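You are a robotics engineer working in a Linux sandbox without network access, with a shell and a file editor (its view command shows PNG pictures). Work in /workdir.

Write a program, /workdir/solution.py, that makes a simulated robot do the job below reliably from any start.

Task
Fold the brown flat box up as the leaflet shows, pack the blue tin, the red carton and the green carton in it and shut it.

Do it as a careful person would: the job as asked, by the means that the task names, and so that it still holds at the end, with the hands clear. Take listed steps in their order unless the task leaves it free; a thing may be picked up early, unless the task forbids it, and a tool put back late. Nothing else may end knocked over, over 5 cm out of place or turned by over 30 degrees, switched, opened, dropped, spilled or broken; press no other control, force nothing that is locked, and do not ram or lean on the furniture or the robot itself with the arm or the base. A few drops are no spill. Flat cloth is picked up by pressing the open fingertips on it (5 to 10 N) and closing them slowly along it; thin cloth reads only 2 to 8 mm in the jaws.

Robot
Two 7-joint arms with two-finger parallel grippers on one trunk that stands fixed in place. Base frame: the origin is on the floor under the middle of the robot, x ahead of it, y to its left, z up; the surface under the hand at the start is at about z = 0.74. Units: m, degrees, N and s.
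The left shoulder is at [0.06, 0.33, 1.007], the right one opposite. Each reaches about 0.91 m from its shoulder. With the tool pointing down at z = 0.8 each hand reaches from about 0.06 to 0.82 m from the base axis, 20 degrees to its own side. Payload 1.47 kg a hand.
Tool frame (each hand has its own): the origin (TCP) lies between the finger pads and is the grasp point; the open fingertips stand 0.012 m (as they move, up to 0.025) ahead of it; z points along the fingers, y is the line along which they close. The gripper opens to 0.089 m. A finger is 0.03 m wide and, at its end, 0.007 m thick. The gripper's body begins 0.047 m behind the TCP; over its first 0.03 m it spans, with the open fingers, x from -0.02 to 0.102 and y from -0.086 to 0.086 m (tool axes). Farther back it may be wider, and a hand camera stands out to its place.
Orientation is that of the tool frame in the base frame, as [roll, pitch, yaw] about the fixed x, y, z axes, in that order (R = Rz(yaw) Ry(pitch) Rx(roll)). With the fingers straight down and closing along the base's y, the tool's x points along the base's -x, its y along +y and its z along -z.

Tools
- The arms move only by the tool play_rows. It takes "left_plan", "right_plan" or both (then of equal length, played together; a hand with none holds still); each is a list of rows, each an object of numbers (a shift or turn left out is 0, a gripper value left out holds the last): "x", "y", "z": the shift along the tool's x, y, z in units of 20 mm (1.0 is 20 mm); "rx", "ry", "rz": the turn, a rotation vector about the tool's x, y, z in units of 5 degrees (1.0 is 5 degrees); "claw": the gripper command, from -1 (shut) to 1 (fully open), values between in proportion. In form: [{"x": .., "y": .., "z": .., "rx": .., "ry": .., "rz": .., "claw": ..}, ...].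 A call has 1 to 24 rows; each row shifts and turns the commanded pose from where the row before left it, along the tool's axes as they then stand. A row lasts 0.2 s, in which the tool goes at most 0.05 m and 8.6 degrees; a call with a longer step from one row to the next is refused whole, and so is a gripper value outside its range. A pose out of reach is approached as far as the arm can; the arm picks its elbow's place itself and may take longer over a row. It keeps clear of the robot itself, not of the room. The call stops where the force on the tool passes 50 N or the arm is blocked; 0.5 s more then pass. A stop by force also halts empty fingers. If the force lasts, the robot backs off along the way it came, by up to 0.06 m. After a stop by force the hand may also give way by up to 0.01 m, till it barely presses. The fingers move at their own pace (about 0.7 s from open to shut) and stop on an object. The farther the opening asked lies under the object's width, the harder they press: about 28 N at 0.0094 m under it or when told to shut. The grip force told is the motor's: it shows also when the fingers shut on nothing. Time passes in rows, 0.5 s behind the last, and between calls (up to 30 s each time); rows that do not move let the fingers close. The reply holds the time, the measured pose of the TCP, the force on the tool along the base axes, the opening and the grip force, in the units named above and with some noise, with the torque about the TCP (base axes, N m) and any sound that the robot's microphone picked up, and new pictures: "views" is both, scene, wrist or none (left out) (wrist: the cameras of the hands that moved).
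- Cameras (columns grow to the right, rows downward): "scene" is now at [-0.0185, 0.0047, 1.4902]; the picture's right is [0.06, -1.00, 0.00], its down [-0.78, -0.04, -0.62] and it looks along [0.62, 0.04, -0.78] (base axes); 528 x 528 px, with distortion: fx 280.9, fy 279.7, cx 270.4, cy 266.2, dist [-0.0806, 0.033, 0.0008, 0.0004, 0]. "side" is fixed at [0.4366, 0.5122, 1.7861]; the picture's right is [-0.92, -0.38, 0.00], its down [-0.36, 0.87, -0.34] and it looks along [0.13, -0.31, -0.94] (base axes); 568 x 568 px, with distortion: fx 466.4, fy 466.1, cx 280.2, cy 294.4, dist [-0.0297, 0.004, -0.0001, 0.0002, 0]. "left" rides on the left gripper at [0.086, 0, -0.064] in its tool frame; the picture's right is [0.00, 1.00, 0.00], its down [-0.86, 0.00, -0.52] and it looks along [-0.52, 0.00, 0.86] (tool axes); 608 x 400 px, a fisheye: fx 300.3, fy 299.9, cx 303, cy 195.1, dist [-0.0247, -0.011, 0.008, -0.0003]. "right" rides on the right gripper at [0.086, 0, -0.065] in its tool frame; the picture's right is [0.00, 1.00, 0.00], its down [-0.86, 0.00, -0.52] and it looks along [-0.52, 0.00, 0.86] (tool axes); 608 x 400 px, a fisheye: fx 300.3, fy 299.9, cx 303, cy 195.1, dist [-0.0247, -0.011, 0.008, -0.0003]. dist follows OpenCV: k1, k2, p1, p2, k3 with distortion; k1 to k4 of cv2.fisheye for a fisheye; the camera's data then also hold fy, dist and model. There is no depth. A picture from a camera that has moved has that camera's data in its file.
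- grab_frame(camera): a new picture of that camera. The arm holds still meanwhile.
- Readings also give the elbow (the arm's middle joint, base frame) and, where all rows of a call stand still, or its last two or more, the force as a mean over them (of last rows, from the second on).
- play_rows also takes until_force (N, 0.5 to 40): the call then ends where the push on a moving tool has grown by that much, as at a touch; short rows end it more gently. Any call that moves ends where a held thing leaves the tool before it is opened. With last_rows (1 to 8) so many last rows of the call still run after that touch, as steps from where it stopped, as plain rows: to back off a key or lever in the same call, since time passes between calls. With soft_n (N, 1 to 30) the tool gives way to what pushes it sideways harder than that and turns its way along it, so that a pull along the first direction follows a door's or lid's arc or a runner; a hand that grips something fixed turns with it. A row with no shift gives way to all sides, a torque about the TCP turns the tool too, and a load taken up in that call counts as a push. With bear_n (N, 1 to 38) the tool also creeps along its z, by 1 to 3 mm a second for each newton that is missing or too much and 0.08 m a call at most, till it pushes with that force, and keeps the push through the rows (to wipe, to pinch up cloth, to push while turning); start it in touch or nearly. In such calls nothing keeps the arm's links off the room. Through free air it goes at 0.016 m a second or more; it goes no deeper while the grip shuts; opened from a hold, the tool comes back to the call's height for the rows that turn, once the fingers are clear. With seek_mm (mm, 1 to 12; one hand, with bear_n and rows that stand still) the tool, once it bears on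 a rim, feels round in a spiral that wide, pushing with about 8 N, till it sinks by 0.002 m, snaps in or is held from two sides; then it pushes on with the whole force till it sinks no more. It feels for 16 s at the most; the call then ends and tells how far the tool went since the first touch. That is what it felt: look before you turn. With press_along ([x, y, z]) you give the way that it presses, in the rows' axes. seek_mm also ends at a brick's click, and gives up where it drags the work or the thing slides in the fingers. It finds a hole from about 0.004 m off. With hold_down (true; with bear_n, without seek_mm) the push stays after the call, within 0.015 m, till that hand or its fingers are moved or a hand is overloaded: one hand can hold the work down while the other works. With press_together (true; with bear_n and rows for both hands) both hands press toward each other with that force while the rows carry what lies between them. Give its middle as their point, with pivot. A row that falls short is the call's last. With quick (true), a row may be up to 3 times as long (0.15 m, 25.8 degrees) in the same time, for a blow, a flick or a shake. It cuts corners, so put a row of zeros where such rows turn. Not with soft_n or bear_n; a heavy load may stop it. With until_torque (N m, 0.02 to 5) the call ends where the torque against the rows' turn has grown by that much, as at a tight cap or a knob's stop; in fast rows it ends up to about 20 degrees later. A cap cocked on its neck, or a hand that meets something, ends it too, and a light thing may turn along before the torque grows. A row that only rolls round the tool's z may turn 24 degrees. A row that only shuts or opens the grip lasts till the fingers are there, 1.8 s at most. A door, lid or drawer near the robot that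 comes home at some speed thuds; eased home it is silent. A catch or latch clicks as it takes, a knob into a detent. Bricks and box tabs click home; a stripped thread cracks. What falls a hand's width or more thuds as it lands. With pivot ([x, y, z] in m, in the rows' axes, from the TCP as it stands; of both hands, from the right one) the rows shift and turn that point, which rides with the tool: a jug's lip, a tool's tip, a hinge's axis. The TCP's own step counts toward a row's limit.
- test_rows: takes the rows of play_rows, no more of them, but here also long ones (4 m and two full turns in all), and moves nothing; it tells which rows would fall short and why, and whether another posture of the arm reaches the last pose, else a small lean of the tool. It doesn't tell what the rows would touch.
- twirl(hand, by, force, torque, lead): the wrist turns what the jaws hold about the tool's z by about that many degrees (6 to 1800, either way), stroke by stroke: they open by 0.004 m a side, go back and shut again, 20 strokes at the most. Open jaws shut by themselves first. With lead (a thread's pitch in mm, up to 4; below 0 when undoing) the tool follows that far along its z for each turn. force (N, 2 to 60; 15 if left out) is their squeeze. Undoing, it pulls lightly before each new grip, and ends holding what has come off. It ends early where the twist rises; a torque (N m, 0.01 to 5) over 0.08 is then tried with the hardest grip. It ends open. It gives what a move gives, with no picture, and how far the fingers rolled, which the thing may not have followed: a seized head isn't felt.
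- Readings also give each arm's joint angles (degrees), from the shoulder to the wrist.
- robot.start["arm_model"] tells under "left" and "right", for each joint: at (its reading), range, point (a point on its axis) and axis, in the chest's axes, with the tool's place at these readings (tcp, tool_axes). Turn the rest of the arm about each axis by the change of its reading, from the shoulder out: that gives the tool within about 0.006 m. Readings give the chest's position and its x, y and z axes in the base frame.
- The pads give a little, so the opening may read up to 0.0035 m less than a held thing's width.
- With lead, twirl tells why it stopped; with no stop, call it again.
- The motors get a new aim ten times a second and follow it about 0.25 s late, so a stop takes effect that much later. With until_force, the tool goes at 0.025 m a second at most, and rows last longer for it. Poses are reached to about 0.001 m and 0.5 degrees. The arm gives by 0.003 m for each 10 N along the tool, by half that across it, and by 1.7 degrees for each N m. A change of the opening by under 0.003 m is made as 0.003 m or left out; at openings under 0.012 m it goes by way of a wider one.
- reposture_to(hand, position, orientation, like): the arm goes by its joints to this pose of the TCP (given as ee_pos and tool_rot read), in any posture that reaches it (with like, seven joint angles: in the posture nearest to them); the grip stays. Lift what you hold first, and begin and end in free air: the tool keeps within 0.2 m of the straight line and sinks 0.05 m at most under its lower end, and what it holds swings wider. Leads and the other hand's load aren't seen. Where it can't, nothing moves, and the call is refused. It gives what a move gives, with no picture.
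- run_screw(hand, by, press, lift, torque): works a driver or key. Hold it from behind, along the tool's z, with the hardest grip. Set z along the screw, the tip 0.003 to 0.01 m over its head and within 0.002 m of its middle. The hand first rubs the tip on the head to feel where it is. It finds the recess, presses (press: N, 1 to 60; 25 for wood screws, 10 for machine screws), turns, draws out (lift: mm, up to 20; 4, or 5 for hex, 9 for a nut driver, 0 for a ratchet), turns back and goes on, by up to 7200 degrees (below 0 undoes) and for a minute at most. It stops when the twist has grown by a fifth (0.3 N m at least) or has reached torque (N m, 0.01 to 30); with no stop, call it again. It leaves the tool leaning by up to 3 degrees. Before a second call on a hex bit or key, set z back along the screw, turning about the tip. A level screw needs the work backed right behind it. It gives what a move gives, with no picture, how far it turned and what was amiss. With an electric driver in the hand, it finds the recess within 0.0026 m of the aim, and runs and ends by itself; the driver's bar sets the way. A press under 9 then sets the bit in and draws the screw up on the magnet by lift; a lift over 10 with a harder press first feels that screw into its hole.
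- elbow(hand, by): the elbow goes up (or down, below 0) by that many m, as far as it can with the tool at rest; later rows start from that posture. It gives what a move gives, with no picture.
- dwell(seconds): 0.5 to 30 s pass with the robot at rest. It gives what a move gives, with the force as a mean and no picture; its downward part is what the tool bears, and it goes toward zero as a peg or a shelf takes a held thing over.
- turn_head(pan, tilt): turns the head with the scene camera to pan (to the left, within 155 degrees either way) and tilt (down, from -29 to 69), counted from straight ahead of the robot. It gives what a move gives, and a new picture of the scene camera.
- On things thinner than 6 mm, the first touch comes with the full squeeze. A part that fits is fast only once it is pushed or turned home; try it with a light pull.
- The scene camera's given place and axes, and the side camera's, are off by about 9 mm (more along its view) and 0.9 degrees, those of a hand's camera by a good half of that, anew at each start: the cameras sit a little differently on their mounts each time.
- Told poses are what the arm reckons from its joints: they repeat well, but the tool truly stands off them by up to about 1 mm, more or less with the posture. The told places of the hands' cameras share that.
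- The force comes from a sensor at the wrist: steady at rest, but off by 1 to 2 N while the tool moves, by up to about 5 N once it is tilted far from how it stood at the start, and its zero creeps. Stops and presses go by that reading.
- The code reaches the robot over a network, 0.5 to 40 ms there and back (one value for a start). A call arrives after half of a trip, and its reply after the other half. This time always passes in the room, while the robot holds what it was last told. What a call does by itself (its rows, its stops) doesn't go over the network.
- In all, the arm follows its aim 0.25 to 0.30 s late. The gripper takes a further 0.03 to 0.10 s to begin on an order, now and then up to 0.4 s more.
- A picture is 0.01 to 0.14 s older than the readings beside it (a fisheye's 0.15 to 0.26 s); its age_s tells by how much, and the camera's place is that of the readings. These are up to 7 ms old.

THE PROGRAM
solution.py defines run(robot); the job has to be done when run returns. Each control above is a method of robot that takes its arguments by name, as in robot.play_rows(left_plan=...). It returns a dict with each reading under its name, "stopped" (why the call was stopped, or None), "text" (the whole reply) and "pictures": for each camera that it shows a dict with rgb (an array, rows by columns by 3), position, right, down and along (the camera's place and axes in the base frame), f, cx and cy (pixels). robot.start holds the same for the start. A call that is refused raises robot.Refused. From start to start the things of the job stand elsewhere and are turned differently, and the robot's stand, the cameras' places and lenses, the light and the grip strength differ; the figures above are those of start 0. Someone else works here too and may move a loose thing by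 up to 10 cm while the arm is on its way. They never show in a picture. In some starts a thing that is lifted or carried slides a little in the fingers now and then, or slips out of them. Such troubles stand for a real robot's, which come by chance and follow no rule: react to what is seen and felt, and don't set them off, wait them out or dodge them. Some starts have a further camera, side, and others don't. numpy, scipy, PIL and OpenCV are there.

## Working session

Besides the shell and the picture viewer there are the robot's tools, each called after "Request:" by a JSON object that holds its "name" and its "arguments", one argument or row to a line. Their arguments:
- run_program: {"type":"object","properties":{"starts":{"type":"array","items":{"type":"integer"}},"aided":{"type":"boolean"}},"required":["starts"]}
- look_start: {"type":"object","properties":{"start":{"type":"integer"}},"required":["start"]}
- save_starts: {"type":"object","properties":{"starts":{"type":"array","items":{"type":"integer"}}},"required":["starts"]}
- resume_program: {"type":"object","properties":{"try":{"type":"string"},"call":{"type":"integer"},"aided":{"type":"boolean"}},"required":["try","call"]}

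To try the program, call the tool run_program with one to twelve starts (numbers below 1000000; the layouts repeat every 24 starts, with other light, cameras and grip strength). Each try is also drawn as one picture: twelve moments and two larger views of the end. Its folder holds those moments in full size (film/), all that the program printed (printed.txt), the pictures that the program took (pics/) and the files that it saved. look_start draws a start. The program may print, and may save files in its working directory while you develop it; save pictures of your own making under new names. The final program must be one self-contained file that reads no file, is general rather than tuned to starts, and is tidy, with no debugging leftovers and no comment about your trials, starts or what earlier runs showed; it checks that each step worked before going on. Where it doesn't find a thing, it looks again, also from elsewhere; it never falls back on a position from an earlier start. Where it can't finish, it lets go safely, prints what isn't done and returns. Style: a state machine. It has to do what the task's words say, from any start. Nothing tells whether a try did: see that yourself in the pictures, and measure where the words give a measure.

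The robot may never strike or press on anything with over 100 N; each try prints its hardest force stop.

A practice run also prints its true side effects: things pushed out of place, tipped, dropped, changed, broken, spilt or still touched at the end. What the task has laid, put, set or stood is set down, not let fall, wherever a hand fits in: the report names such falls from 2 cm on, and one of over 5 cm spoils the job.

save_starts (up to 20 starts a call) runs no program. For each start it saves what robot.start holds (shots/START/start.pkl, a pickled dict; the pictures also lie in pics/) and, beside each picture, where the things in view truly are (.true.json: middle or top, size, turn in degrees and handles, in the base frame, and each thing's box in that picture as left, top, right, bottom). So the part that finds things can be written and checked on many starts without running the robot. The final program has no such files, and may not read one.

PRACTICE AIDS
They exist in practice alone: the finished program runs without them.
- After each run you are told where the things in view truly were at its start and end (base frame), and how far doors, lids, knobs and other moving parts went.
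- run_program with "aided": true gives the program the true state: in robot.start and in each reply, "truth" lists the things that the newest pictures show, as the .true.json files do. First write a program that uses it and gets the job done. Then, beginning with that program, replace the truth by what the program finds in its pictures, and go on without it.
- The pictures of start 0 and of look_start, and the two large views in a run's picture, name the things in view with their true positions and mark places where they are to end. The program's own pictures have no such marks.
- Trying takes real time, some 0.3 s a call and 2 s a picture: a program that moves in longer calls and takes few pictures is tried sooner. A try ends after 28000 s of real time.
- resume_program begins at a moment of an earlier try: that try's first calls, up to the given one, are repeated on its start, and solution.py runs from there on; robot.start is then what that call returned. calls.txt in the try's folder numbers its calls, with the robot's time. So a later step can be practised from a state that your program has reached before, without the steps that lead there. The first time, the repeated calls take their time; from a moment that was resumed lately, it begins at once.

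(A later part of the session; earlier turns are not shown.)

```bash
cd /workdir; cat src/c_box.py src/f_job.py src/g_run.py
```

```text
# ----------------------------------------------------------------- the box

TABLE = 740.0         # the height of its top
CARD = 3.0            # thickness
WALL = 48.0           # a wall's height, from hinge to edge
HINGE_X, HINGE_Y = 101.5, 81.6
EAR_Y, WING_X = 78.2, 97.2
TOP_Y, INNER_Y, INNER_END = -129.5, -136.4, -183.5
LID_Y, FLAP_Y, FLAP_END = 129.7, 282.7, 322.7
NEAR, FAR, FRONT, BACK = -1, 1, -1, 1
SIDE = {NEAR: "near", FAR: "far"}
END = {FRONT: "front", BACK: "back"}
GOODS = {             # length, width and height; place in the box
    "blue tin": ((124, 56, 19), (0, 39)),
    "red carton": ((96, 46, 20), (-36, -28)),
    "green carton": ((62, 42, 18), (53, -28)),
}


def mirrored(half):
    return half + [(-x, y) for x, y in half[::-1]]


def list_panels():
    """Each panel's parent, a point on its hinge, the hinge's axis and its outline when flat."""
    panels = {
        "floor": (None, (0, 0), X, mirrored([(HINGE_X, -HINGE_Y), (HINGE_X, HINGE_Y)])),
        "front wall": ("floor", (0, -HINGE_Y), -X, mirrored([(102, TOP_Y), (102, -HINGE_Y)])),
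        "wall top": ("front wall", (0, TOP_Y), -X, mirrored([(97.5, INNER_Y), (97.5, TOP_Y)])),
        "inner wall": ("wall top", (0, INNER_Y), -X, mirrored(
            [(41, INNER_END), (42, INNER_END - 2), (73, INNER_END - 2), (74, INNER_END),
             (97, INNER_END), (97, INNER_Y)])),
        "back wall": ("floor", (0, HINGE_Y), X, mirrored([(101.5, HINGE_Y), (101.5, LID_Y)])),
        "lid": ("back wall", (0, LID_Y), X, mirrored([(WING_X, LID_Y), (WING_X, FLAP_Y)])),
        "flap": ("lid", (0, FLAP_Y), X, mirrored([(92, FLAP_Y), (81, FLAP_END)])),
    }
    for s, side in SIDE.items():
        def sided(outline):
            return [(s * x, y) for x, y in outline][::s]
        rim = HINGE_X + WALL
        panels[f"{side} side"] = ("floor", (s * HINGE_X, 0), -s * Y, sided(
            [(HINGE_X, -EAR_Y), (rim, -EAR_Y), (rim, EAR_Y), (HINGE_X, EAR_Y)]))
        for e, reach in ((FRONT, 137), (BACK, 132)):
            ear = [(103.5, EAR_Y), (148, EAR_Y), (148, reach - 19), (138, reach), (103.5, reach)]
            panels[f"{side} {END[e]} ear"] = (f"{side} side", (0, e * EAR_Y), e * X,
                                              sided([(x, e * y) for x, y in ear][::e]))
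        panels[f"{side} wing"] = ("lid", (s * WING_X, 0), -s * Y, sided(
            [(WING_X, 135), (108, 139), (119, 148), (129, 162), (137.2, 179), (137.2, 261),
             (WING_X, 275)]))
    return panels


PANELS = list_panels()


def folding(name, angles):
    """The pose that takes a panel from the flat blank to where these folds put it."""
    parent, point, axis, _ = PANELS[name]
    if parent is None:
        return np.eye(4)
    return folding(parent, angles) @ turn(axis, angles.get(name, 0), (*point, CARD / 2))


def standing(box):
    """The frame of a box: a dict of its x, y and yaw, and of its folds by their panels' names."""
    return shift(box["x"], box["y"], TABLE) @ turn(Z, box["yaw"])


def list_rim():
    """Points along all panels' outlines: their panels, places and outlines' directions."""
    rim = []
    for number, (_, _, _, outline) in enumerate(PANELS.values()):
        corners = np.array([(*corner, CARD / 2) for corner in outline])
        for start, end in zip(corners, np.roll(corners, -1, axis=0)):
            length = np.linalg.norm(end - start)
            for part in np.linspace(0, 1, int(length / 7) + 1, endpoint=False):
                along = (end - start) / length
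                rim.append((number, start + part * (end - start), along * (part > 0)))
    return [np.array(column) for column in zip(*rim)]


RIM_PANEL, RIM, RIM_ALONG = list_rim()


def folded(box, panels, points):
    """Where points of the flat blank, each on the panel with that number, are on a box."""
    poses = standing(box) @ np.array([folding(name, box) for name in PANELS])
    return np.einsum("nij,...nj->...ni", poses[panels, :3, :3], points) + poses[panels, :3, 3]


# ----------------------------------------------------------------- the job

PLACE = {"x": 6, "y": 6, "yaw": 2}                # how far a box may be from where it was left
LID = dict(PLACE, **{"lid": 12, "back wall": 12})

# How the floor is held down: the fingertip's spot, the hand's attitude, its force and its drag.
FROM_AFAR = (25, -20), pointing(-50, 34, 40), 30, -6 * X
FROM_THE_FRONT = (-25, -25), pointing(-85, 20, 230), 30, 6 * X
FROM_BEHIND = (0, 52), pointing(-20, 33, 90), 26, -2 * Y


class Job:
    """The steps of the job. Each can be begun again once both hands have been taken clear."""

    def __init__(self, robot):
        self.body = Body(robot)
        self.left, self.right = self.body.hands
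        self.sight = Sight()
        self.box = self.room = None
        self.attempt = 0
        self.source = None            # where the right hand took what it carries

    # .... moving and looking in the box's frame

    def at(self, point, attitude, spot=(0, 0, TIP)):
        return standing(self.box) @ place(point, attitude, spot)

    def top(self):
        return folded(self.box, RIM_PANEL, RIM)[:, 2].max() - TABLE

    def go(self, hand, pose, opening=None):
        """Takes a hand over the top of the box to a pose."""
        hand.travel(pose, self.top() + 55, opening)

    def spared(self, hand, camera, point):
        """The camera's heading nearest to this one that doesn't wind the wrist up to its stop."""
        wrist = hand.split(self.at(point, pointing(camera)))[2]
        return camera + np.clip(wrist, -162, 162) - wrist

    def look(self, hand, point, camera, doubts=PLACE, opening=None):
        """Measures the box with a hand's camera. Gives how far it is from where it was thought."""
        self.go(hand, self.at(point, pointing(self.spared(hand, camera, point))), opening)
        views = self.body.views(hand.side)
        box = self.sight.locate(views, self.box, doubts)
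        hits, share = self.sight.support(views, box)
        check(hits > 25 and share > 0.4, "the box is not seen where it was")
        moved = np.hypot(box["x"] - self.box["x"], box["y"] - self.box["y"])
        self.box = box
        return moved

    def need(self, name, least, most=120):
        check(least <= self.box[name] <= most, f"the {name} stands at {self.box[name]:.0f} degrees")

    def hold(self, hand, spot, attitude, force, drag):
        """Pins the box to the table with a fingertip on its floor."""
        if not hand.pressing:
            self.go(hand, self.at((*spot, CARD + 12), attitude), opening=0)
            check(hand.feel(self.at((*spot, CARD - 7), attitude), 3), "no floor under the finger")
            hand.press(force, standing(self.box)[:3, :3] @ drag)

    def slide(self, hand, site):
        """Slides the box, which the hand grips by a wall, to a site."""
        grip = np.linalg.inv(standing(self.box)) @ hand.aim
        path = [standing({name: self.box[name] + part * (site[name] - self.box[name])
                          for name in site}) @ grip for part in (0.25, 0.5, 0.75, 1)]
        hand.move(path, step=15, spin=4)
        self.box.update(site)

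    def across(self, outward, hinge, along, attitude):
        """A finger's poses before a panel, by its reach beyond the hinge and its height."""
        def at(reach, z, aside=0):
            point = level(outward) * (hinge + reach) + level(outward + 90) * (along + aside) + z * Z
            return self.at(point, attitude, foremost(attitude, -level(outward)))
        return at

    def pry(self, hand, at, length, force, angle):
        """Lifts a panel off the table by the friction of a fingertip pressed on its edge."""
        self.go(hand, at(length + 8, 12), opening=0)
        away = (at(1, 0) - at(0, 0))[:3, 3]
        free, reach, low = hand.force, length + 8, -2
        hand.move([at(reach, 4), at(reach, low)], step=2)
        for push in range(6):
            missing, bearing = force - (hand.force - free) @ away, hand.force[2] - free[2]
            if missing < 1.5:
                break
            reach -= min(0.65 * missing, 6) + 5 * (push == 0)
            low += min(0.4 * (bearing - 2), 3) if bearing > 0.7 else -0.5 - hand.height
            hand.move([at(reach, low)], step=2)
        check(missing < 0.3 * force, "the panel's edge is not felt")
        off = (hand.pose - at(length - 0.4, 0))[:3] @ (0, 0, TIP, 1) @ away
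        hand.move([at(reach * cos(a), low + (length + reach) / 2 * sin(a))
                   for a in np.linspace(0, angle, 21)[1:]])
        lifted = np.linalg.norm(hand.force - free) > 1.2
        hand.move([at(length + 8, hand.height)], step=max(8, length / 8))
        self.box["x"], self.box["y"], _ = standing(self.box)[:3, 3] + off * away
        check(lifted, "the panel's edge slipped off the finger")

    def push_up(self, hand, at, length, top):
        """Pushes a panel whose edge is off the table upright."""
        hand.travel(at(length + 8, 16), 0, opening=0)
        hand.move([at(length + 8, 6)], step=4)
        hand.move([at((length - 2) * cos(a) + 1.5 * sin(a), np.clip(length * sin(a) - 10, 6, top))
                   for a in range(10, 91, 5)], step=20)

    # .... the steps

    def stand_back(self):
        """Both arms to a known posture, clear of the head camera's view."""
        spots = {hand: np.array([330, 345 * hand.outward, TABLE + 380]) for hand in self.body.hands}
        self.body.together({hand: shift(spot) @ pointing(60 * hand.outward)
                            for hand, spot in spots.items()}, OPEN)
        for hand, spot in spots.items():
            self.body.call("reposture_to", hand=hand.side, position=(spot / 1000).tolist(),
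                           orientation=[180, 0, 60 * hand.outward], like=[0, -45, 0, 130, 0, 90, 60])
            hand.aim = hand.pose

    def survey(self):
        """Pictures of the box from four sides."""
        over = shift(np.clip(self.box["x"], 400, 540), np.clip(self.box["y"], 100, 220),
                     TABLE + max(0, self.top() - 130))
        views = []
        for poses in ((((0, 170, 200), 60), ((-20, -130, 200), -60)),
                      (((60, 110, 180), -30), ((-150, -120, 180), 160))):
            self.body.together({hand: over @ place(point, pointing(camera))
                                for hand, (point, camera) in zip(self.body.hands, poses)})
            views += self.body.views("left", "right")
        return views

    def find_blank(self):
        self.stand_back()
        self.body.call("turn_head", pan=(10, -10, 30)[self.attempt % 3], tilt=58)
        views = self.body.views("scene")
        self.sight = Sight()
        flat = dict(dict.fromkeys(PANELS, 0.0), x=500, y=150, yaw=0)
        self.box = self.sight.search(views[0], flat, range(-180, 180, 3), 650)
        views += self.survey()
        self.box = self.sight.calibrate(views, self.box)
        check(min(self.sight.support([view], self.box)[1] for view in views) > 0.4,
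              "the flat box is not found")
        self.room = Room(self.sight, views[0], self.box,
                         {hand.side: hand.shoulder for hand in self.body.hands})

    def fold_side(self, s):
        holder, hand = self.body.hands[::-s]
        name = f"{SIDE[s]} side"
        if s == NEAR:
            # The more the near side faces the left arm, the more the right hand leans away.
            along, aside, lean = 20, 15, np.clip(-self.box["yaw"] / 2, 0, 15)
            self.hold(holder, *FROM_AFAR)
        else:
            along, aside, lean = -25, 80, 0
            self.hold(holder, *FROM_THE_FRONT)
        moved = self.look(hand, (s * 160, -30 - 3 * lean, 65), 180 + lean, dict(PLACE, **{name: 5}))
        check(moved < 12, "the box has been moved")
        camera = self.spared(hand, self.spared(hand, 180 + lean, (s * 150, s * along, 0)),
                             (s * 85, s * (along + aside), 0))
        at = self.across(90 - 90 * s, HINGE_X, along, pointing(camera, lean, -90))

        def over(a):
            return at(38 * cos(a) + 1.5 * sin(a), 1.5 + 38 * sin(a) - 1.5 * cos(a), aside)

        if self.box[name] < 18:
            self.pry(hand, at, WALL, 16, 55)
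        self.push_up(hand, at, WALL, 36)
        hand.move([at(1.5, 36, aside)] + [over(a) for a in (100, 110, 120, 130, 139)], step=15)
        self.body.wait(6)
        pushing = hand.force
        hand.move([over(a) for a in (120, 105, 90)] + [at(24, 38, aside)])
        check(np.linalg.norm(pushing - hand.force) > 1.5, f"the {name} was not felt")
        self.box[name] = 78

    def slide_blank(self):
        hand, site = self.right, self.room.site(self.box, FOLDING)
        self.go(self.left, standing(site) @ place((60, 220, 130), pointing(30)))
        self.go(hand, self.at((-HINGE_X - 4, -25, 20), pointing(90)), opening=45)
        hand.grip(0)
        check(1 < hand.opening < 6, "the near side is not between the fingers")
        self.box["x"], self.box["y"], _ = carry(standing(self.box), (-3, 0, 0))
        self.slide(hand, site)
        hand.grip(40)

    def fold_ear(self, s, e):
        name = f"{SIDE[s]} {END[e]} ear"
        if e == BACK:
            hand, most = self.left, 160
            camera, lean = (90, 15) if s == FAR else (0, 38)
            self.hold(self.right, *FROM_THE_FRONT)
        else:
            hand, most, camera, lean = self.right, 145, -90, 15
            if not self.left.pressing:
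                self.look(hand, (0, -150, 130), camera)
                self.hold(self.left, *FROM_BEHIND)
        attitude = turn(Y, 5 * s) @ pointing(self.spared(hand, camera, (s * 104, e * 150, 0)), lean, 90 * e)

        def at(a, back=0):
            along, normal = np.array([[-s * sin(a), e * cos(a), 0], [s * cos(a), e * sin(a), 0]])
            point = (s * 104, e * EAR_Y, 20) + 38 * along + (1.5 + back) * normal
            return self.at(point, attitude, foremost(attitude, -normal) * np.array([1, 1.7, 1]) - 5 * Z)

        self.go(hand, at(0, 18), opening=0)
        hand.move([at(a) for a in (*range(0, most - 9, 15), most - 7, most)])
        self.body.wait(5)
        pushing = hand.force
        hand.move([at(a) for a in (135, 120, 105, 90, 70)])
        check(np.linalg.norm(pushing - hand.force) > 0.5, f"the {name} was not felt")
        self.box[name] = 0.58 * most

    def raise_front(self):
        hand = self.right
        self.hold(self.left, *FROM_BEHIND)
        at = self.across(-90, HINGE_Y, 0, pointing(self.spared(hand, -90, (0, INNER_END, 0))))
        if self.box["front wall"] < 10:
            self.pry(hand, at, 102, 10, 42)
        self.push_up(hand, at, 102, 82)
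        hand.move([at(40, 82), at(95, 90)], step=15)
        self.box["front wall"] = 40
        self.look(hand, (0, -170, 150), -45, dict(PLACE, **{"front wall": 15, "inner wall": 3}), 50)
        self.need("front wall", 25, 60)

    def bend_inner_wall(self):
        """Breaks the crease of the inner wall, which the rolling alone wouldn't bend."""
        hand, rest = self.right, self.box["front wall"]
< truncated lines 315-376 >
...ts."""
        ridge = pointing(90, 25, 90)
        clicks = self.body.clicks
        self.go(self.left, self.at((-55, -76, 66), ridge))
        self.left.move([self.at((-55, -76, 56), ridge)], step=5)
        self.left.press(28)
        for opening in (14, 12, 16, 14):
            if self.body.clicks < clicks + 2:
                coax(self.right.aim, 0)
                coax(self.right.aim, opening)
        self.left.release()
        check(self.body.clicks >= clicks + 2, "the tabs have not clicked home")
        self.box.update({"wall top": 81, "inner wall": 98, "near side": 89, "far side": 89,
                         "near front ear": 90, "far front ear": 90})

    def pinch_tray(self):
        """The right hand keeps the tray in place by its front wall."""
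        hand, grip = self.right, self.at((0, -78, 12), pointing(0))
        way = np.linalg.norm(difference(hand.pose, grip)[0])
        if way > 12:
            hand.grip(24)
            hand.travel(grip, 110 * (way > 70))
        if hand.opening > 11:
            hand.grip(0)
        check(7 < hand.opening < 13, "the front wall is not between the fingers")

    def slide_tray(self):
        self.go(self.left, self.at((0, 200, 130), pointing(60)))
        self.pinch_tray()
        self.slide(self.right, self.room.site(self.box, LIDDING))

    def look_at_lid(self, *panels):
        doubts = dict(LID, **dict.fromkeys(panels, 15))
        self.look(self.left, (40, 200, self.top() + 110), 0, doubts, 60)

    def sweep_back_wall(self, seconds):
        """Goes in under the lid and pushes the back wall upright. Gives the finger's poses."""
        hand = self.left

        def at(y, z, lean=25):
            return self.at((0, y, z), pointing(90, lean, 90), (-FINGER, 0, TIP))

        def arc(a, radius, lean):
            return at(HINGE_Y + radius * cos(a), 1.5 + radius * sin(a), lean)

        end = carry(folding("lid", self.box), (0, FLAP_Y, 0))
        low = np.clip(end[2] - 22, 6, 60)
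        start = max(heading((176, low)) + 4, 12)
        self.go(hand, at(end[1] + 45, low, 40), opening=0)
        hand.move([at(255, low, 40), arc(start, 176, 40), arc(25, 174, 40), arc(40, 170, 35),
                   arc(55, 165, 30), arc(70, 160, 25), arc(85, 150, 25), arc(88, 110, 25),
                   arc(86, 75, 25)], step=15)
        hand.move([at(84, 44)], step=10)
        self.body.wait(seconds)
        return at

    def raise_back(self):
        hand = self.left
        self.pinch_tray()
        self.look_at_lid()
        if carry(folding("lid", self.box), (0, FLAP_Y, 0))[2] < 30:
            self.pry(hand, self.across(90, HINGE_Y, 0, pointing(90)), FLAP_END - HINGE_Y, 6, 50)
            self.box.update({"back wall": 12, "lid": 10})
            self.look_at_lid()
            check(carry(folding("lid", self.box), (0, FLAP_Y, 0))[2] > 30, "the lid has not lifted")
        at = self.sweep_back_wall(2)
        hand.move([at(100, 44, 30), at(135, 45, 35), at(230, 80, 35), at(300, 120)], step=20)
        self.box.update({"back wall": 40, "lid": 10})
        self.look_at_lid()
        self.need("back wall", 20)

    def on_lid(self, back, point, attitude, spot=(0, 0, TIP)):
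        """A pose at a point of the flat lid, with the back wall at some angle."""
        folds = dict(self.box, **{"back wall": back})
        return standing(self.box) @ folding("lid", folds) @ place(point, attitude, spot)

    def bend_wing(self, s):
        hand, name = self.left, f"{SIDE[s]} wing"
        rest, begun = self.box["back wall"], max(self.box[name], 0)
        raised = max(rest, 72 - self.box["lid"])

        def at(a, back=0):
            late = np.clip((a - 70) / 55, 0, 1)
            tilt, wing = 6 + 29 * late, s * X * cos(a) + Z * sin(a)
            point = (s * WING_X, LID_Y + 122 - 8 * late + back, CARD / 2) + (27 + 5 * late) * wing
            return self.on_lid(np.interp(a, (begun, begun + 60), (rest, raised)), point, aligned(
                Y * sin(tilt) - wing * cos(tilt), -Y * cos(tilt) - wing * sin(tilt)))

        if begun < 55:
            self.pinch_tray()
            self.go(hand, at(begun, 50), opening=60)
            hand.move([at(begun)], step=15)
            hand.grip(0)
            check(1 < hand.opening < 6, f"the {name} is not between the fingers")
            hand.move([at(a) for a in np.r_[np.arange(begun + 7, 71, 7), 75:131:5]])
            self.body.wait(2)
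            hand.move([at(a) for a in range(123, 70, -7)])
            hand.grip(30)
            hand.move([at(74, 60)], step=15)
            self.box[name] = 72
            self.look_at_lid(name)
            self.need(name, 55)

    def bend_flap(self):
        hand = self.left
        rest, begun = self.box["back wall"], max(self.box["flap"], 0)

        def at(a, back, off=0):
            flap = Y * cos(a) + Z * sin(a)
            return self.on_lid(back, (55, FLAP_Y, CARD / 2) + (16 + off) * flap, aligned(X, -flap))

        def lowered(a):
            return max(10 - self.box["lid"], rest - (a - begun) / 2)

        if begun < 60:
            self.pinch_tray()
            self.go(hand, at(begun, rest, 45), opening=60)
            hand.move([at(begun, rest)], step=15)
            hand.grip(0)
            check(1 < hand.opening < 6, "the flap is not between the fingers")
            hand.move([at(a, lowered(a)) for a in np.linspace(begun, 122, 18)[1:]])
            self.body.wait(5)
            hand.move([at(a, lowered(122) + 0.3 * (122 - a)) for a in range(115, 70, -7)])
            hand.grip(30)
            hand.move([at(73, lowered(122) + 15, 60)], step=15)
            self.box.update({"flap": 72, "back wall": 12})
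            self.look_at_lid("flap")
            self.need("flap", 60)

    def flatten_wing(self, s):
        """Presses a wing down on the lid, so that it springs back no farther than upright."""
        hand, name, attitude = self.left, f"{SIDE[s]} wing", pointing(90)

        def at(a, raised, out=0):
            folds = {panel: raised * self.box[panel] for panel in ("back wall", "lid")}
            point = carry(folding("lid", folds), (s * (WING_X + out + 31 * cos(a) + 1.5 * sin(a)),
                                                  LID_Y + 85, 1.5 + 31 * sin(a) - 1.5 * cos(a)))
            return self.at(point, attitude, foremost(attitude, -s * X))

        self.pinch_tray()
        self.go(hand, at(min(self.box[name], 78), 1, 14), opening=0)
        hand.move([at(90, 1), at(105, 0.7), at(120, 0.3), at(135, 0), at(148, 0, -2), at(160, 0, -3)],
                  step=8)
        self.body.wait(5)
        hand.move([at(135, 0), at(110, 0.5), at(90, 1), at(78, 1, 8)], step=15)
        self.box[name] = 90
        self.look_at_lid(name)
        self.need(name, 83)

    def seek(self, name):
        """Finds one of the goods, and leaves the right hand over it. Gives its middle and heading."""
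        hand = self.right
        size = GOODS[name][0]
        found = self.room.goods.get(name)
        for _ in range(3):
            if found:
                camera = wrap(2 * (found[1] - 25)) / 2 + 25
                hand.travel(place((*found[0], TABLE + 90), pointing(camera)), 115, size[1] + 16)
                seen = self.sight.find_goods(self.body.views("right")[0], name, found[0], 180)
                if seen and np.linalg.norm(seen[0] - found[0]) < 25:
                    return seen
                found = seen
            else:
                hand.travel(place((330, -345, TABLE + 300), pointing(-60)), 115)
                for view in self.body.views("scene", "right"):
                    found = found or self.sight.find_goods(view, name, (450, -50), 400)
            self.room.goods[name] = found
        raise Trouble(f"the {name} is not found")

    def set_down(self, pose):
        """Lowers what the right hand carries, from just above a pose, and leaves it there."""
        hand = self.right
        hand.feel(shift(0, 0, -8) @ pose, 2)
        hand.grip(hand.opening + 7)
        self.source = None
        hand.move([shift(0, 0, 90) @ pose], step=25)

    def pack(self, name):
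        hand = self.right
        (_, width, height), spot = GOODS[name]
        tips = (0, 0, tip_ahead(width))
        if hand.opening < 20:
            hand.grip(30)
        self.go(self.left, self.at((0, 260, 200), pointing(60)))
        middle, yaw = self.seek(name)
        attitude = pointing(wrap(2 * (yaw - 25)) / 2 + 25)
        hand.move([place((*middle, TABLE + 32), attitude, tips)], step=25)
        hand.feel(place((*middle, TABLE - 2), attitude, tips), 2)
        check(hand.height < 11, f"the fingers don't go down beside the {name}")
        hand.move([place((*middle, TABLE + hand.height + height - 11), attitude, tips)], step=10)
        hand.grip(width - 7)
        check(abs(hand.opening - width) < 4, f"the {name} is not between the fingers")
        self.source = hand.aim
        down = self.at((*spot, CARD + height - 11), pointing(0), tips)
        hand.travel(shift(0, 0, 10) @ down, 85)
        check(abs(hand.opening - width) < 4, f"the {name} has slipped out")
        self.set_down(down)
        seen = self.sight.find_goods(self.body.views("right")[0], name, down[:2, 3], 150)
        self.room.goods[name] = seen
        check(seen and np.linalg.norm(seen[0] - down[:2, 3]) < 7
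              and abs(wrap(2 * (seen[1] - self.box["yaw"]))) < 12, f"the {name} is out of its place")

    def shut(self):
        left, right = self.body.hands

        def stop(y, z, lean):
            return self.at((0, y, z), pointing(-90, lean, -90), (-FINGER, 0, TIP))

        def closing(a):
            return at(HINGE_Y - 85 * sin(a) + 1.5 * cos(a), 49.5 + 85 * cos(a) + 1.5 * sin(a))

        self.look_at_lid()
        right.travel(stop(-77, 66, 35), 115, opening=0)
        check(right.feel(stop(-77, 44, 35), 3), "no front wall under the finger")
        right.press(22)
        right.release()
        right.move([stop(-69, 64, 35)])
        check(right.feel(stop(-69, 48, 35), 3), "no front wall under the finger")
        right.move([shift(0, 0, -4) @ right.aim])
        at = self.sweep_back_wall(5)
        left.move([at(100, 44, 30), at(135, 60, 35), at(140, 110, 35), at(110, 125, 30), at(83, 130)],
                  step=15)
        left.move([closing(a) for a in range(5, 41, 5)])
        for a in (50, 60, 64):
            check(not left.feel(closing(a), 12, step=5), "the lid's wings don't go in")
        right.move([shift(0, 0, 3) @ right.aim, stop(-69, 58, 8)], step=5, spin=5)
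        for a in (70, 75):
            check(not left.feel(closing(a), 12, step=5), "the flap doesn't go in")
        right.move([stop(-109, 83, 8)], step=10)
        left.move([closing(a) for a in (80, 84, 87)], step=4)
        self.body.wait(8)
        left.move([at(0, 70)], step=5)
        self.box.update({"back wall": 88, "lid": 89, "flap": 90})
        right.travel(self.at((-40, -220, 130), pointing(-60)), 115)
        self.look(left, (-20, 60, 150), 45, LID)
        check(self.box["back wall"] + self.box["lid"] > 172, "the lid stands open")

    # .... after trouble

    def let_go(self):
        """Puts back what is carried, lets go of the card and draws both hands out."""
        for hand in self.body.hands:
            hand.aim = hand.pose
        with suppress(Trouble):
            if self.source is not None:
                self.right.travel(shift(0, 0, 10) @ self.source, 85)
                self.set_down(self.source)
        for hand in sorted(self.body.hands, key=lambda hand: hand.pressing):
            with suppress(Trouble):
                if 1 < hand.opening < 20:
                    hand.grip(hand.opening + 16)
            with suppress(Trouble):
                hand.move([hand.aim @ shift(0, 0, -np.clip(170 - hand.height, 0, 60))], step=15)
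                hand.move([shift(0, 0, max(170 - hand.height, 0)) @ hand.aim], step=25)

    def find_again(self, panels):
        """Looks anew for the box and the folds of some panels, from afar and from close by."""
        self.stand_back()
        self.box = self.sight.search(self.body.views("scene")[0], self.box,
                                     self.box["yaw"] + np.arange(-39, 40, 3), 150)
        views = self.survey()
        self.stand_back()
        self.box = self.sight.locate(views, self.box, dict(ROUGH, **dict.fromkeys(panels, 40)))
        check(self.sight.support(views, self.box)[1] > 0.4, "the box is not found")


# ------------------------------------------------------- the state machine

# Each state of the work: what it is for, its step with its arguments, and the panels it turns.
STEPS = [
    ("find the flat box", Job.find_blank, [], []),
    ("fold the near side", Job.fold_side, [NEAR], ["near side"]),
    ("slide the blank into free room", Job.slide_blank, [], ["near side"]),
    ("fold the far side", Job.fold_side, [FAR], ["far side"]),
    ("fold the far back ear", Job.fold_ear, [FAR, BACK], ["far side"]),
    ("fold the near back ear", Job.fold_ear, [NEAR, BACK], ["near side"]),
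    ("fold the far front ear", Job.fold_ear, [FAR, FRONT], ["far side"]),
    ("fold the near front ear", Job.fold_ear, [NEAR, FRONT], ["near side"]),
    ("raise the front wall", Job.raise_front, [], ["front wall"]),
    ("bend the inner wall", Job.bend_inner_wall, [], ["front wall", "inner wall"]),
    ("roll the front wall over", Job.roll_over, [], ["front wall", "inner wall"]),
    ("slide the tray", Job.slide_tray, [], []),
    ("raise the back wall", Job.raise_back, [], ["back wall", "lid"]),
    ("bend the near wing", Job.bend_wing, [NEAR], ["back wall", "lid", "near wing"]),
    ("bend the far wing", Job.bend_wing, [FAR], ["back wall", "lid", "far wing"]),
    ("fold the flap", Job.bend_flap, [], ["back wall", "lid", "flap"]),
    ("fold the far wing", Job.flatten_wing, [FAR], ["back wall", "lid", "far wing"]),
    ("fold the near wing", Job.flatten_wing, [NEAR], ["back wall", "lid", "near wing"]),
    ("pack the blue tin", Job.pack, ["blue tin"], []),
    ("pack the red carton", Job.pack, ["red carton"], []),
    ("pack the green carton", Job.pack, ["green carton"], []),
    ("shut the lid", Job.shut, [], ["back wall", "lid"]),
]
TRIES = 4


def run(robot):
    job, step, state = Job(robot), 0, "work"
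    while state != "end":
        name, action, arguments, panels = STEPS[step]
        try:
            if state == "work":
                action(job, *arguments)
                step, job.attempt = step + 1, 0
                state = "work" if step < len(STEPS) else "end"
            elif state == "let go":
                job.let_go()
                state = "look again" if job.room else "work"
            elif state == "look again":
                job.find_again(panels)
                state = "work"
        except Trouble as trouble:
            print(f"Trouble in '{name}': {trouble}")
            job.attempt += 1
            state = "let go" if job.attempt < TRIES else "end"
    job.let_go()
    for name, *_ in STEPS[step:]:
        print(f"Not done: {name}")
```

```bash
cd /workdir; sed -n 205,300p src/f_job.py; cat src/e_site.py
```

```text
        pushing = hand.force
        hand.move([at(a) for a in (135, 120, 105, 90, 70)])
        check(np.linalg.norm(pushing - hand.force) > 0.5, f"the {name} was not felt")
        self.box[name] = 0.58 * most

    def raise_front(self):
        hand = self.right
        self.hold(self.left, *FROM_BEHIND)
        at = self.across(-90, HINGE_Y, 0, pointing(self.spared(hand, -90, (0, INNER_END, 0))))
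        if self.box["front wall"] < 10:
            self.pry(hand, at, 102, 10, 42)
        self.push_up(hand, at, 102, 82)
        hand.move([at(40, 82), at(95, 90)], step=15)
        self.box["front wall"] = 40
        self.look(hand, (0, -170, 150), -45, dict(PLACE, **{"front wall": 15, "inner wall": 3}), 50)
        self.need("front wall", 25, 60)

    def bend_inner_wall(self):
        """Breaks the crease of the inner wall, which the rolling alone wouldn't bend."""
        hand, rest = self.right, self.box["front wall"]
        self.hold(self.left, *FROM_BEHIND)

        def at(front, bend, back=0):
            inner = min(0.87 * bend, 100)
            folds = {"front wall": front, "wall top": bend - inner, "inner wall": inner}
            return (standing(self.box) @ folding("inner wall", folds)
                    @ place((-30, -156 - back, CARD / 2), aligned(X, Y)))

        begun = self.box["inner wall"] + self.box["wall top"]
        if begun < 50:
            self.go(hand, at(rest, begun, 40), opening=50)
            hand.move([at(rest, begun)], step=15)
            hand.grip(0)
            check(1 < hand.opening < 6, "the inner wall is not between the fingers")
            hand.move([at(rest * (1 - bend / 118), bend) for bend in np.linspace(begun, 120, 13)[1:]])
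            self.body.wait(5)
            hand.move([at(0.8 * (120 - bend), bend) for bend in range(112, 63, -8)])
            hand.grip(30)
            hand.move([at(44, 64, 45)], step=15)
            self.box.update({"front wall": 38, "inner wall": 66})

    def roll_over(self):
        """Takes the front wall and its inner wall between the fingers and closes them up."""
        hand = self.right
        self.hold(self.left, *FROM_BEHIND)

        def jaws(outer, inner):
            span = np.subtract(inner, outer)
            opening = np.linalg.norm(span)
            spot = (0, opening / 2, tip_ahead(opening))
            return self.at((55, *outer), pointing(0, heading(span), -90), spot), opening

        def coax(goal, opening=None):
            for _ in range(3):
                with suppress(Trouble):
                    return hand.move([goal], step=5, spin=5, openings=[opening])

        self.go(hand, jaws((-148, 33), (-104, 109))[0], opening=88)
        hand.move([jaws((-125, 20), (-81, 96))[0]], step=10)
        hand.move([jaws((-82, 27), (-38, 103))[0]], step=6)
        path, openings = zip(*[jaws((-82, 27), inner)
                               for inner in np.linspace((-38, 103), (-49, 78), 8)[1:]])
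        with suppress(LostHold):
            hand.move(path, step=2, spin=3, openings=openings)
        for tips in (((-82, 22), (-50, 58)), ((-82, 20), (-54, 40)),
                     ((-82.5, 20), (-60, 28)), ((-83, 19), (-67, 20))):
            goal, opening = jaws(*tips)
            coax(shift(0, 0, -4) @ goal)
            coax(hand.aim, opening)
        self.box.update({"front wall": 90, "wall top": 55, "inner wall": 122})
        self.left.release()
        coax(jaws((-83, 17), (-70, 17))[0])
        coax(hand.aim, 0)
        coax(hand.aim, 18)
        coax(jaws((-83, 8), (-73, 8))[0])
        coax(hand.aim, 0)
        check(7 < hand.opening < 13, "the front wall is not doubled between the fingers")
        coax(hand.aim, 13)
        self.latch(coax)

    def latch(self, coax):
        """One hand presses the rolled wall down while the other eases its tabs into their slots."""
        ridge = pointing(90, 25, 90)
        clicks = self.body.clicks
        self.go(self.left, self.at((-55, -76, 66), ridge))
        self.left.move([self.at((-55, -76, 56), ridge)], step=5)
        self.left.press(28)
        for opening in (14, 12, 16, 14):
            if self.body.clicks < clicks + 2:
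                coax(self.right.aim, 0)
                coax(self.right.aim, opening)
        self.left.release()
        check(self.body.clicks >= clicks + 2, "the tabs have not clicked home")
        self.box.update({"wall top": 81, "inner wall": 98, "near side": 89, "far side": 89,
                         "near front ear": 90, "far front ear": 90})



# ------------------------------------------------------- room on the table

def patch(*rectangles):
    """Points 20 mm apart at most that fill some rectangles (x from, x to, y from, y to)."""
    return [(x, y, 0) for x0, x1, y0, y1 in rectangles
            for x in np.linspace(x0, x1, (x1 - x0) // 20 + 2)
            for y in np.linspace(y0, y1, (y1 - y0) // 20 + 2)]


def stances(*hands):
    """Poses of a hand, each from its fingertips' place, its lean and that lean's heading."""
    return np.array([place(point, pointing(0, lean, toward)) for point, lean, toward in hands])


# What a stage of the work needs round the box: free room for the card and the hands, the
# table under some points, and the most cramped and stretched poses of each arm in reach.
FOLDING = {
    "free": patch((-135, 140, 130, 325), (-150, 175, -140, 200), (175, 190, -100, 100),
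                  (-100, 100, -185, -140), (-15, 70, -225, -185)),
    "borne": [(-70, -80, 0), (-60, 80, 0), (0, -195, 0)],
    "left": stances(((-134, 116, 20), 38, 98), ((-55, -76, 56), 25, 90), ((165, -25, 70), 0, 0),
                    ((140, 116, 60), 16, 72)),
    "right": stances(((-30, -170, 90), 50, -90), ((-30, -130, 20), 30, 90), ((140, -116, 60), 16, -72)),
}
LIDDING = {
    "free": patch((-135, 140, -115, 325), (-20, 20, 325, 470)),
    "borne": [(-110, -85, 0), (-110, 85, 0), (-10, 330, 0)],
    "left": stances(((-125, 220, 120), 35, 100), ((-129, 197, 70), 0, 0), ((125, 240, 150), 30, 80)),
    "right": stances(((0, -90, 48), 35, -90), ((0, 39, 100), 0, 0), ((53, -28, 100), 0, 0)),
}
REACH = {"left": (185, 605), "right": (290, 615)}     # from the shoulder to the forearm's end


def laid(sites, points):
    """Where points in the box's frame are with the box at each site (rows of x, y and yaw)."""
    (x, y, yaw), (u, v, w) = sites.T[..., None], np.transpose(points)
    return np.dstack(np.broadcast_arrays(x + u * cos(yaw) - v * sin(yaw),
                                         y + u * sin(yaw) + v * cos(yaw), TABLE + w))


class Room:
    """What lies and stands round the blank, from the head camera's picture of the table."""

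    PITCH = 4

    def __init__(self, sight, view, box, shoulders):
        self.shoulders = shoulders
        self.goods = {name: sight.find_goods(view, name, (450, -50), 400) for name in GOODS}
        tones, places = sight.from_above(view, np.dstack([np.log(view.light + 10), 4 * view.warmth]),
                                         TABLE, (500, 100), 1600, self.PITCH)
        self.corner = places[0, 0, :2]
        edges = np.linalg.norm(np.dstack(np.gradient(tones, axis=(0, 1))), axis=2) > 0.068

        blank, rim = np.zeros(edges.shape, np.uint8), self.cells(folded(box, RIM_PANEL, RIM))
        for number in range(len(PANELS)):
            cv2.fillPoly(blank, [rim[RIM_PANEL == number, ::-1]], 1)
        seen, eye = cv2.dilate(blank, np.ones((7, 7))) == 0, view.pose[:3, 3]
        for shoulder in shoulders.values():
            hidden = eye + (shoulder - eye) * (TABLE - eye[2]) / (shoulder[2] - eye[2])
            seen &= np.linalg.norm(places - hidden, axis=2) > 230

        ahead = seen & (abs(places[..., 1]) < 350)
        lines = (cv2.dilate(np.uint8(edges), np.ones((3, 1))) & ahead).sum(axis=1)
        x = places[:, 0, 0]
        rims = x[(x < box["x"] - 60) & (lines > 0.85 * ahead.sum(axis=1))]
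        self.brink = max(rims - 2 * self.PITCH, default=box["x"] - 150)
        edges &= seen & (places[..., 0] > self.brink + 4 * self.PITCH)
        self.clearance = self.PITCH * cv2.distanceTransform(np.uint8(~edges), cv2.DIST_L2, 5)

    def cells(self, points):
        return np.int32(np.round((points[..., :2] - self.corner) / self.PITCH))

    def crowding(self, sites, points, margin):
        """How badly, at each site, these points come within a margin of other things."""
        rows, columns = np.moveaxis(self.cells(laid(sites, points)), -1, 0)
        short = np.clip(1 - self.clearance[rows, columns] / margin, 0, 1) ** 2
        return 30 * short.max(axis=1) + short.sum(axis=1)

    def site(self, box, needs):
        """The best place for the box that it can be slid to from where it is."""
        here = np.array([box["x"], box["y"], box["yaw"]])
        sites = np.mgrid[300:620:8, 0:320:10, -30:31:3].reshape(3, -1).T
        cost = abs(sites - here) @ (0.004, 0.004, 0.02)
        cost += (np.clip(self.brink - laid(sites, needs["borne"])[..., 0], 0, None) ** 2).sum(1) / 25
        for side, (least, most) in REACH.items():
            wrists = [laid(sites, needs[side][:, :3] @ (0, 0, back - WRIST, 1)) for back in (0, 1)]
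            arm = wrists[0] - self.shoulders[side]
            along = (arm * (wrists[1] - wrists[0])).sum(axis=2)
            reach = np.hypot(along, np.sqrt((arm ** 2).sum(axis=2) - along ** 2) - WRIST_OFFSET)
            cost += ((reach - np.clip(reach, least, most)) ** 2).sum(axis=1) / 100
        sites, cost = sites[cost < cost.min() + 60], cost[cost < cost.min() + 60]
        cost += self.crowding(sites, needs["free"], 28)
        card = carry(np.linalg.inv(standing(box)), folded(box, RIM_PANEL, RIM))[::4]
        for part in (0.25, 0.5, 0.75):
            cost += self.crowding(here + part * (sites - here), card, 8) / 3
        return dict(zip(("x", "y", "yaw"), map(float, sites[np.argmin(cost)])))
```

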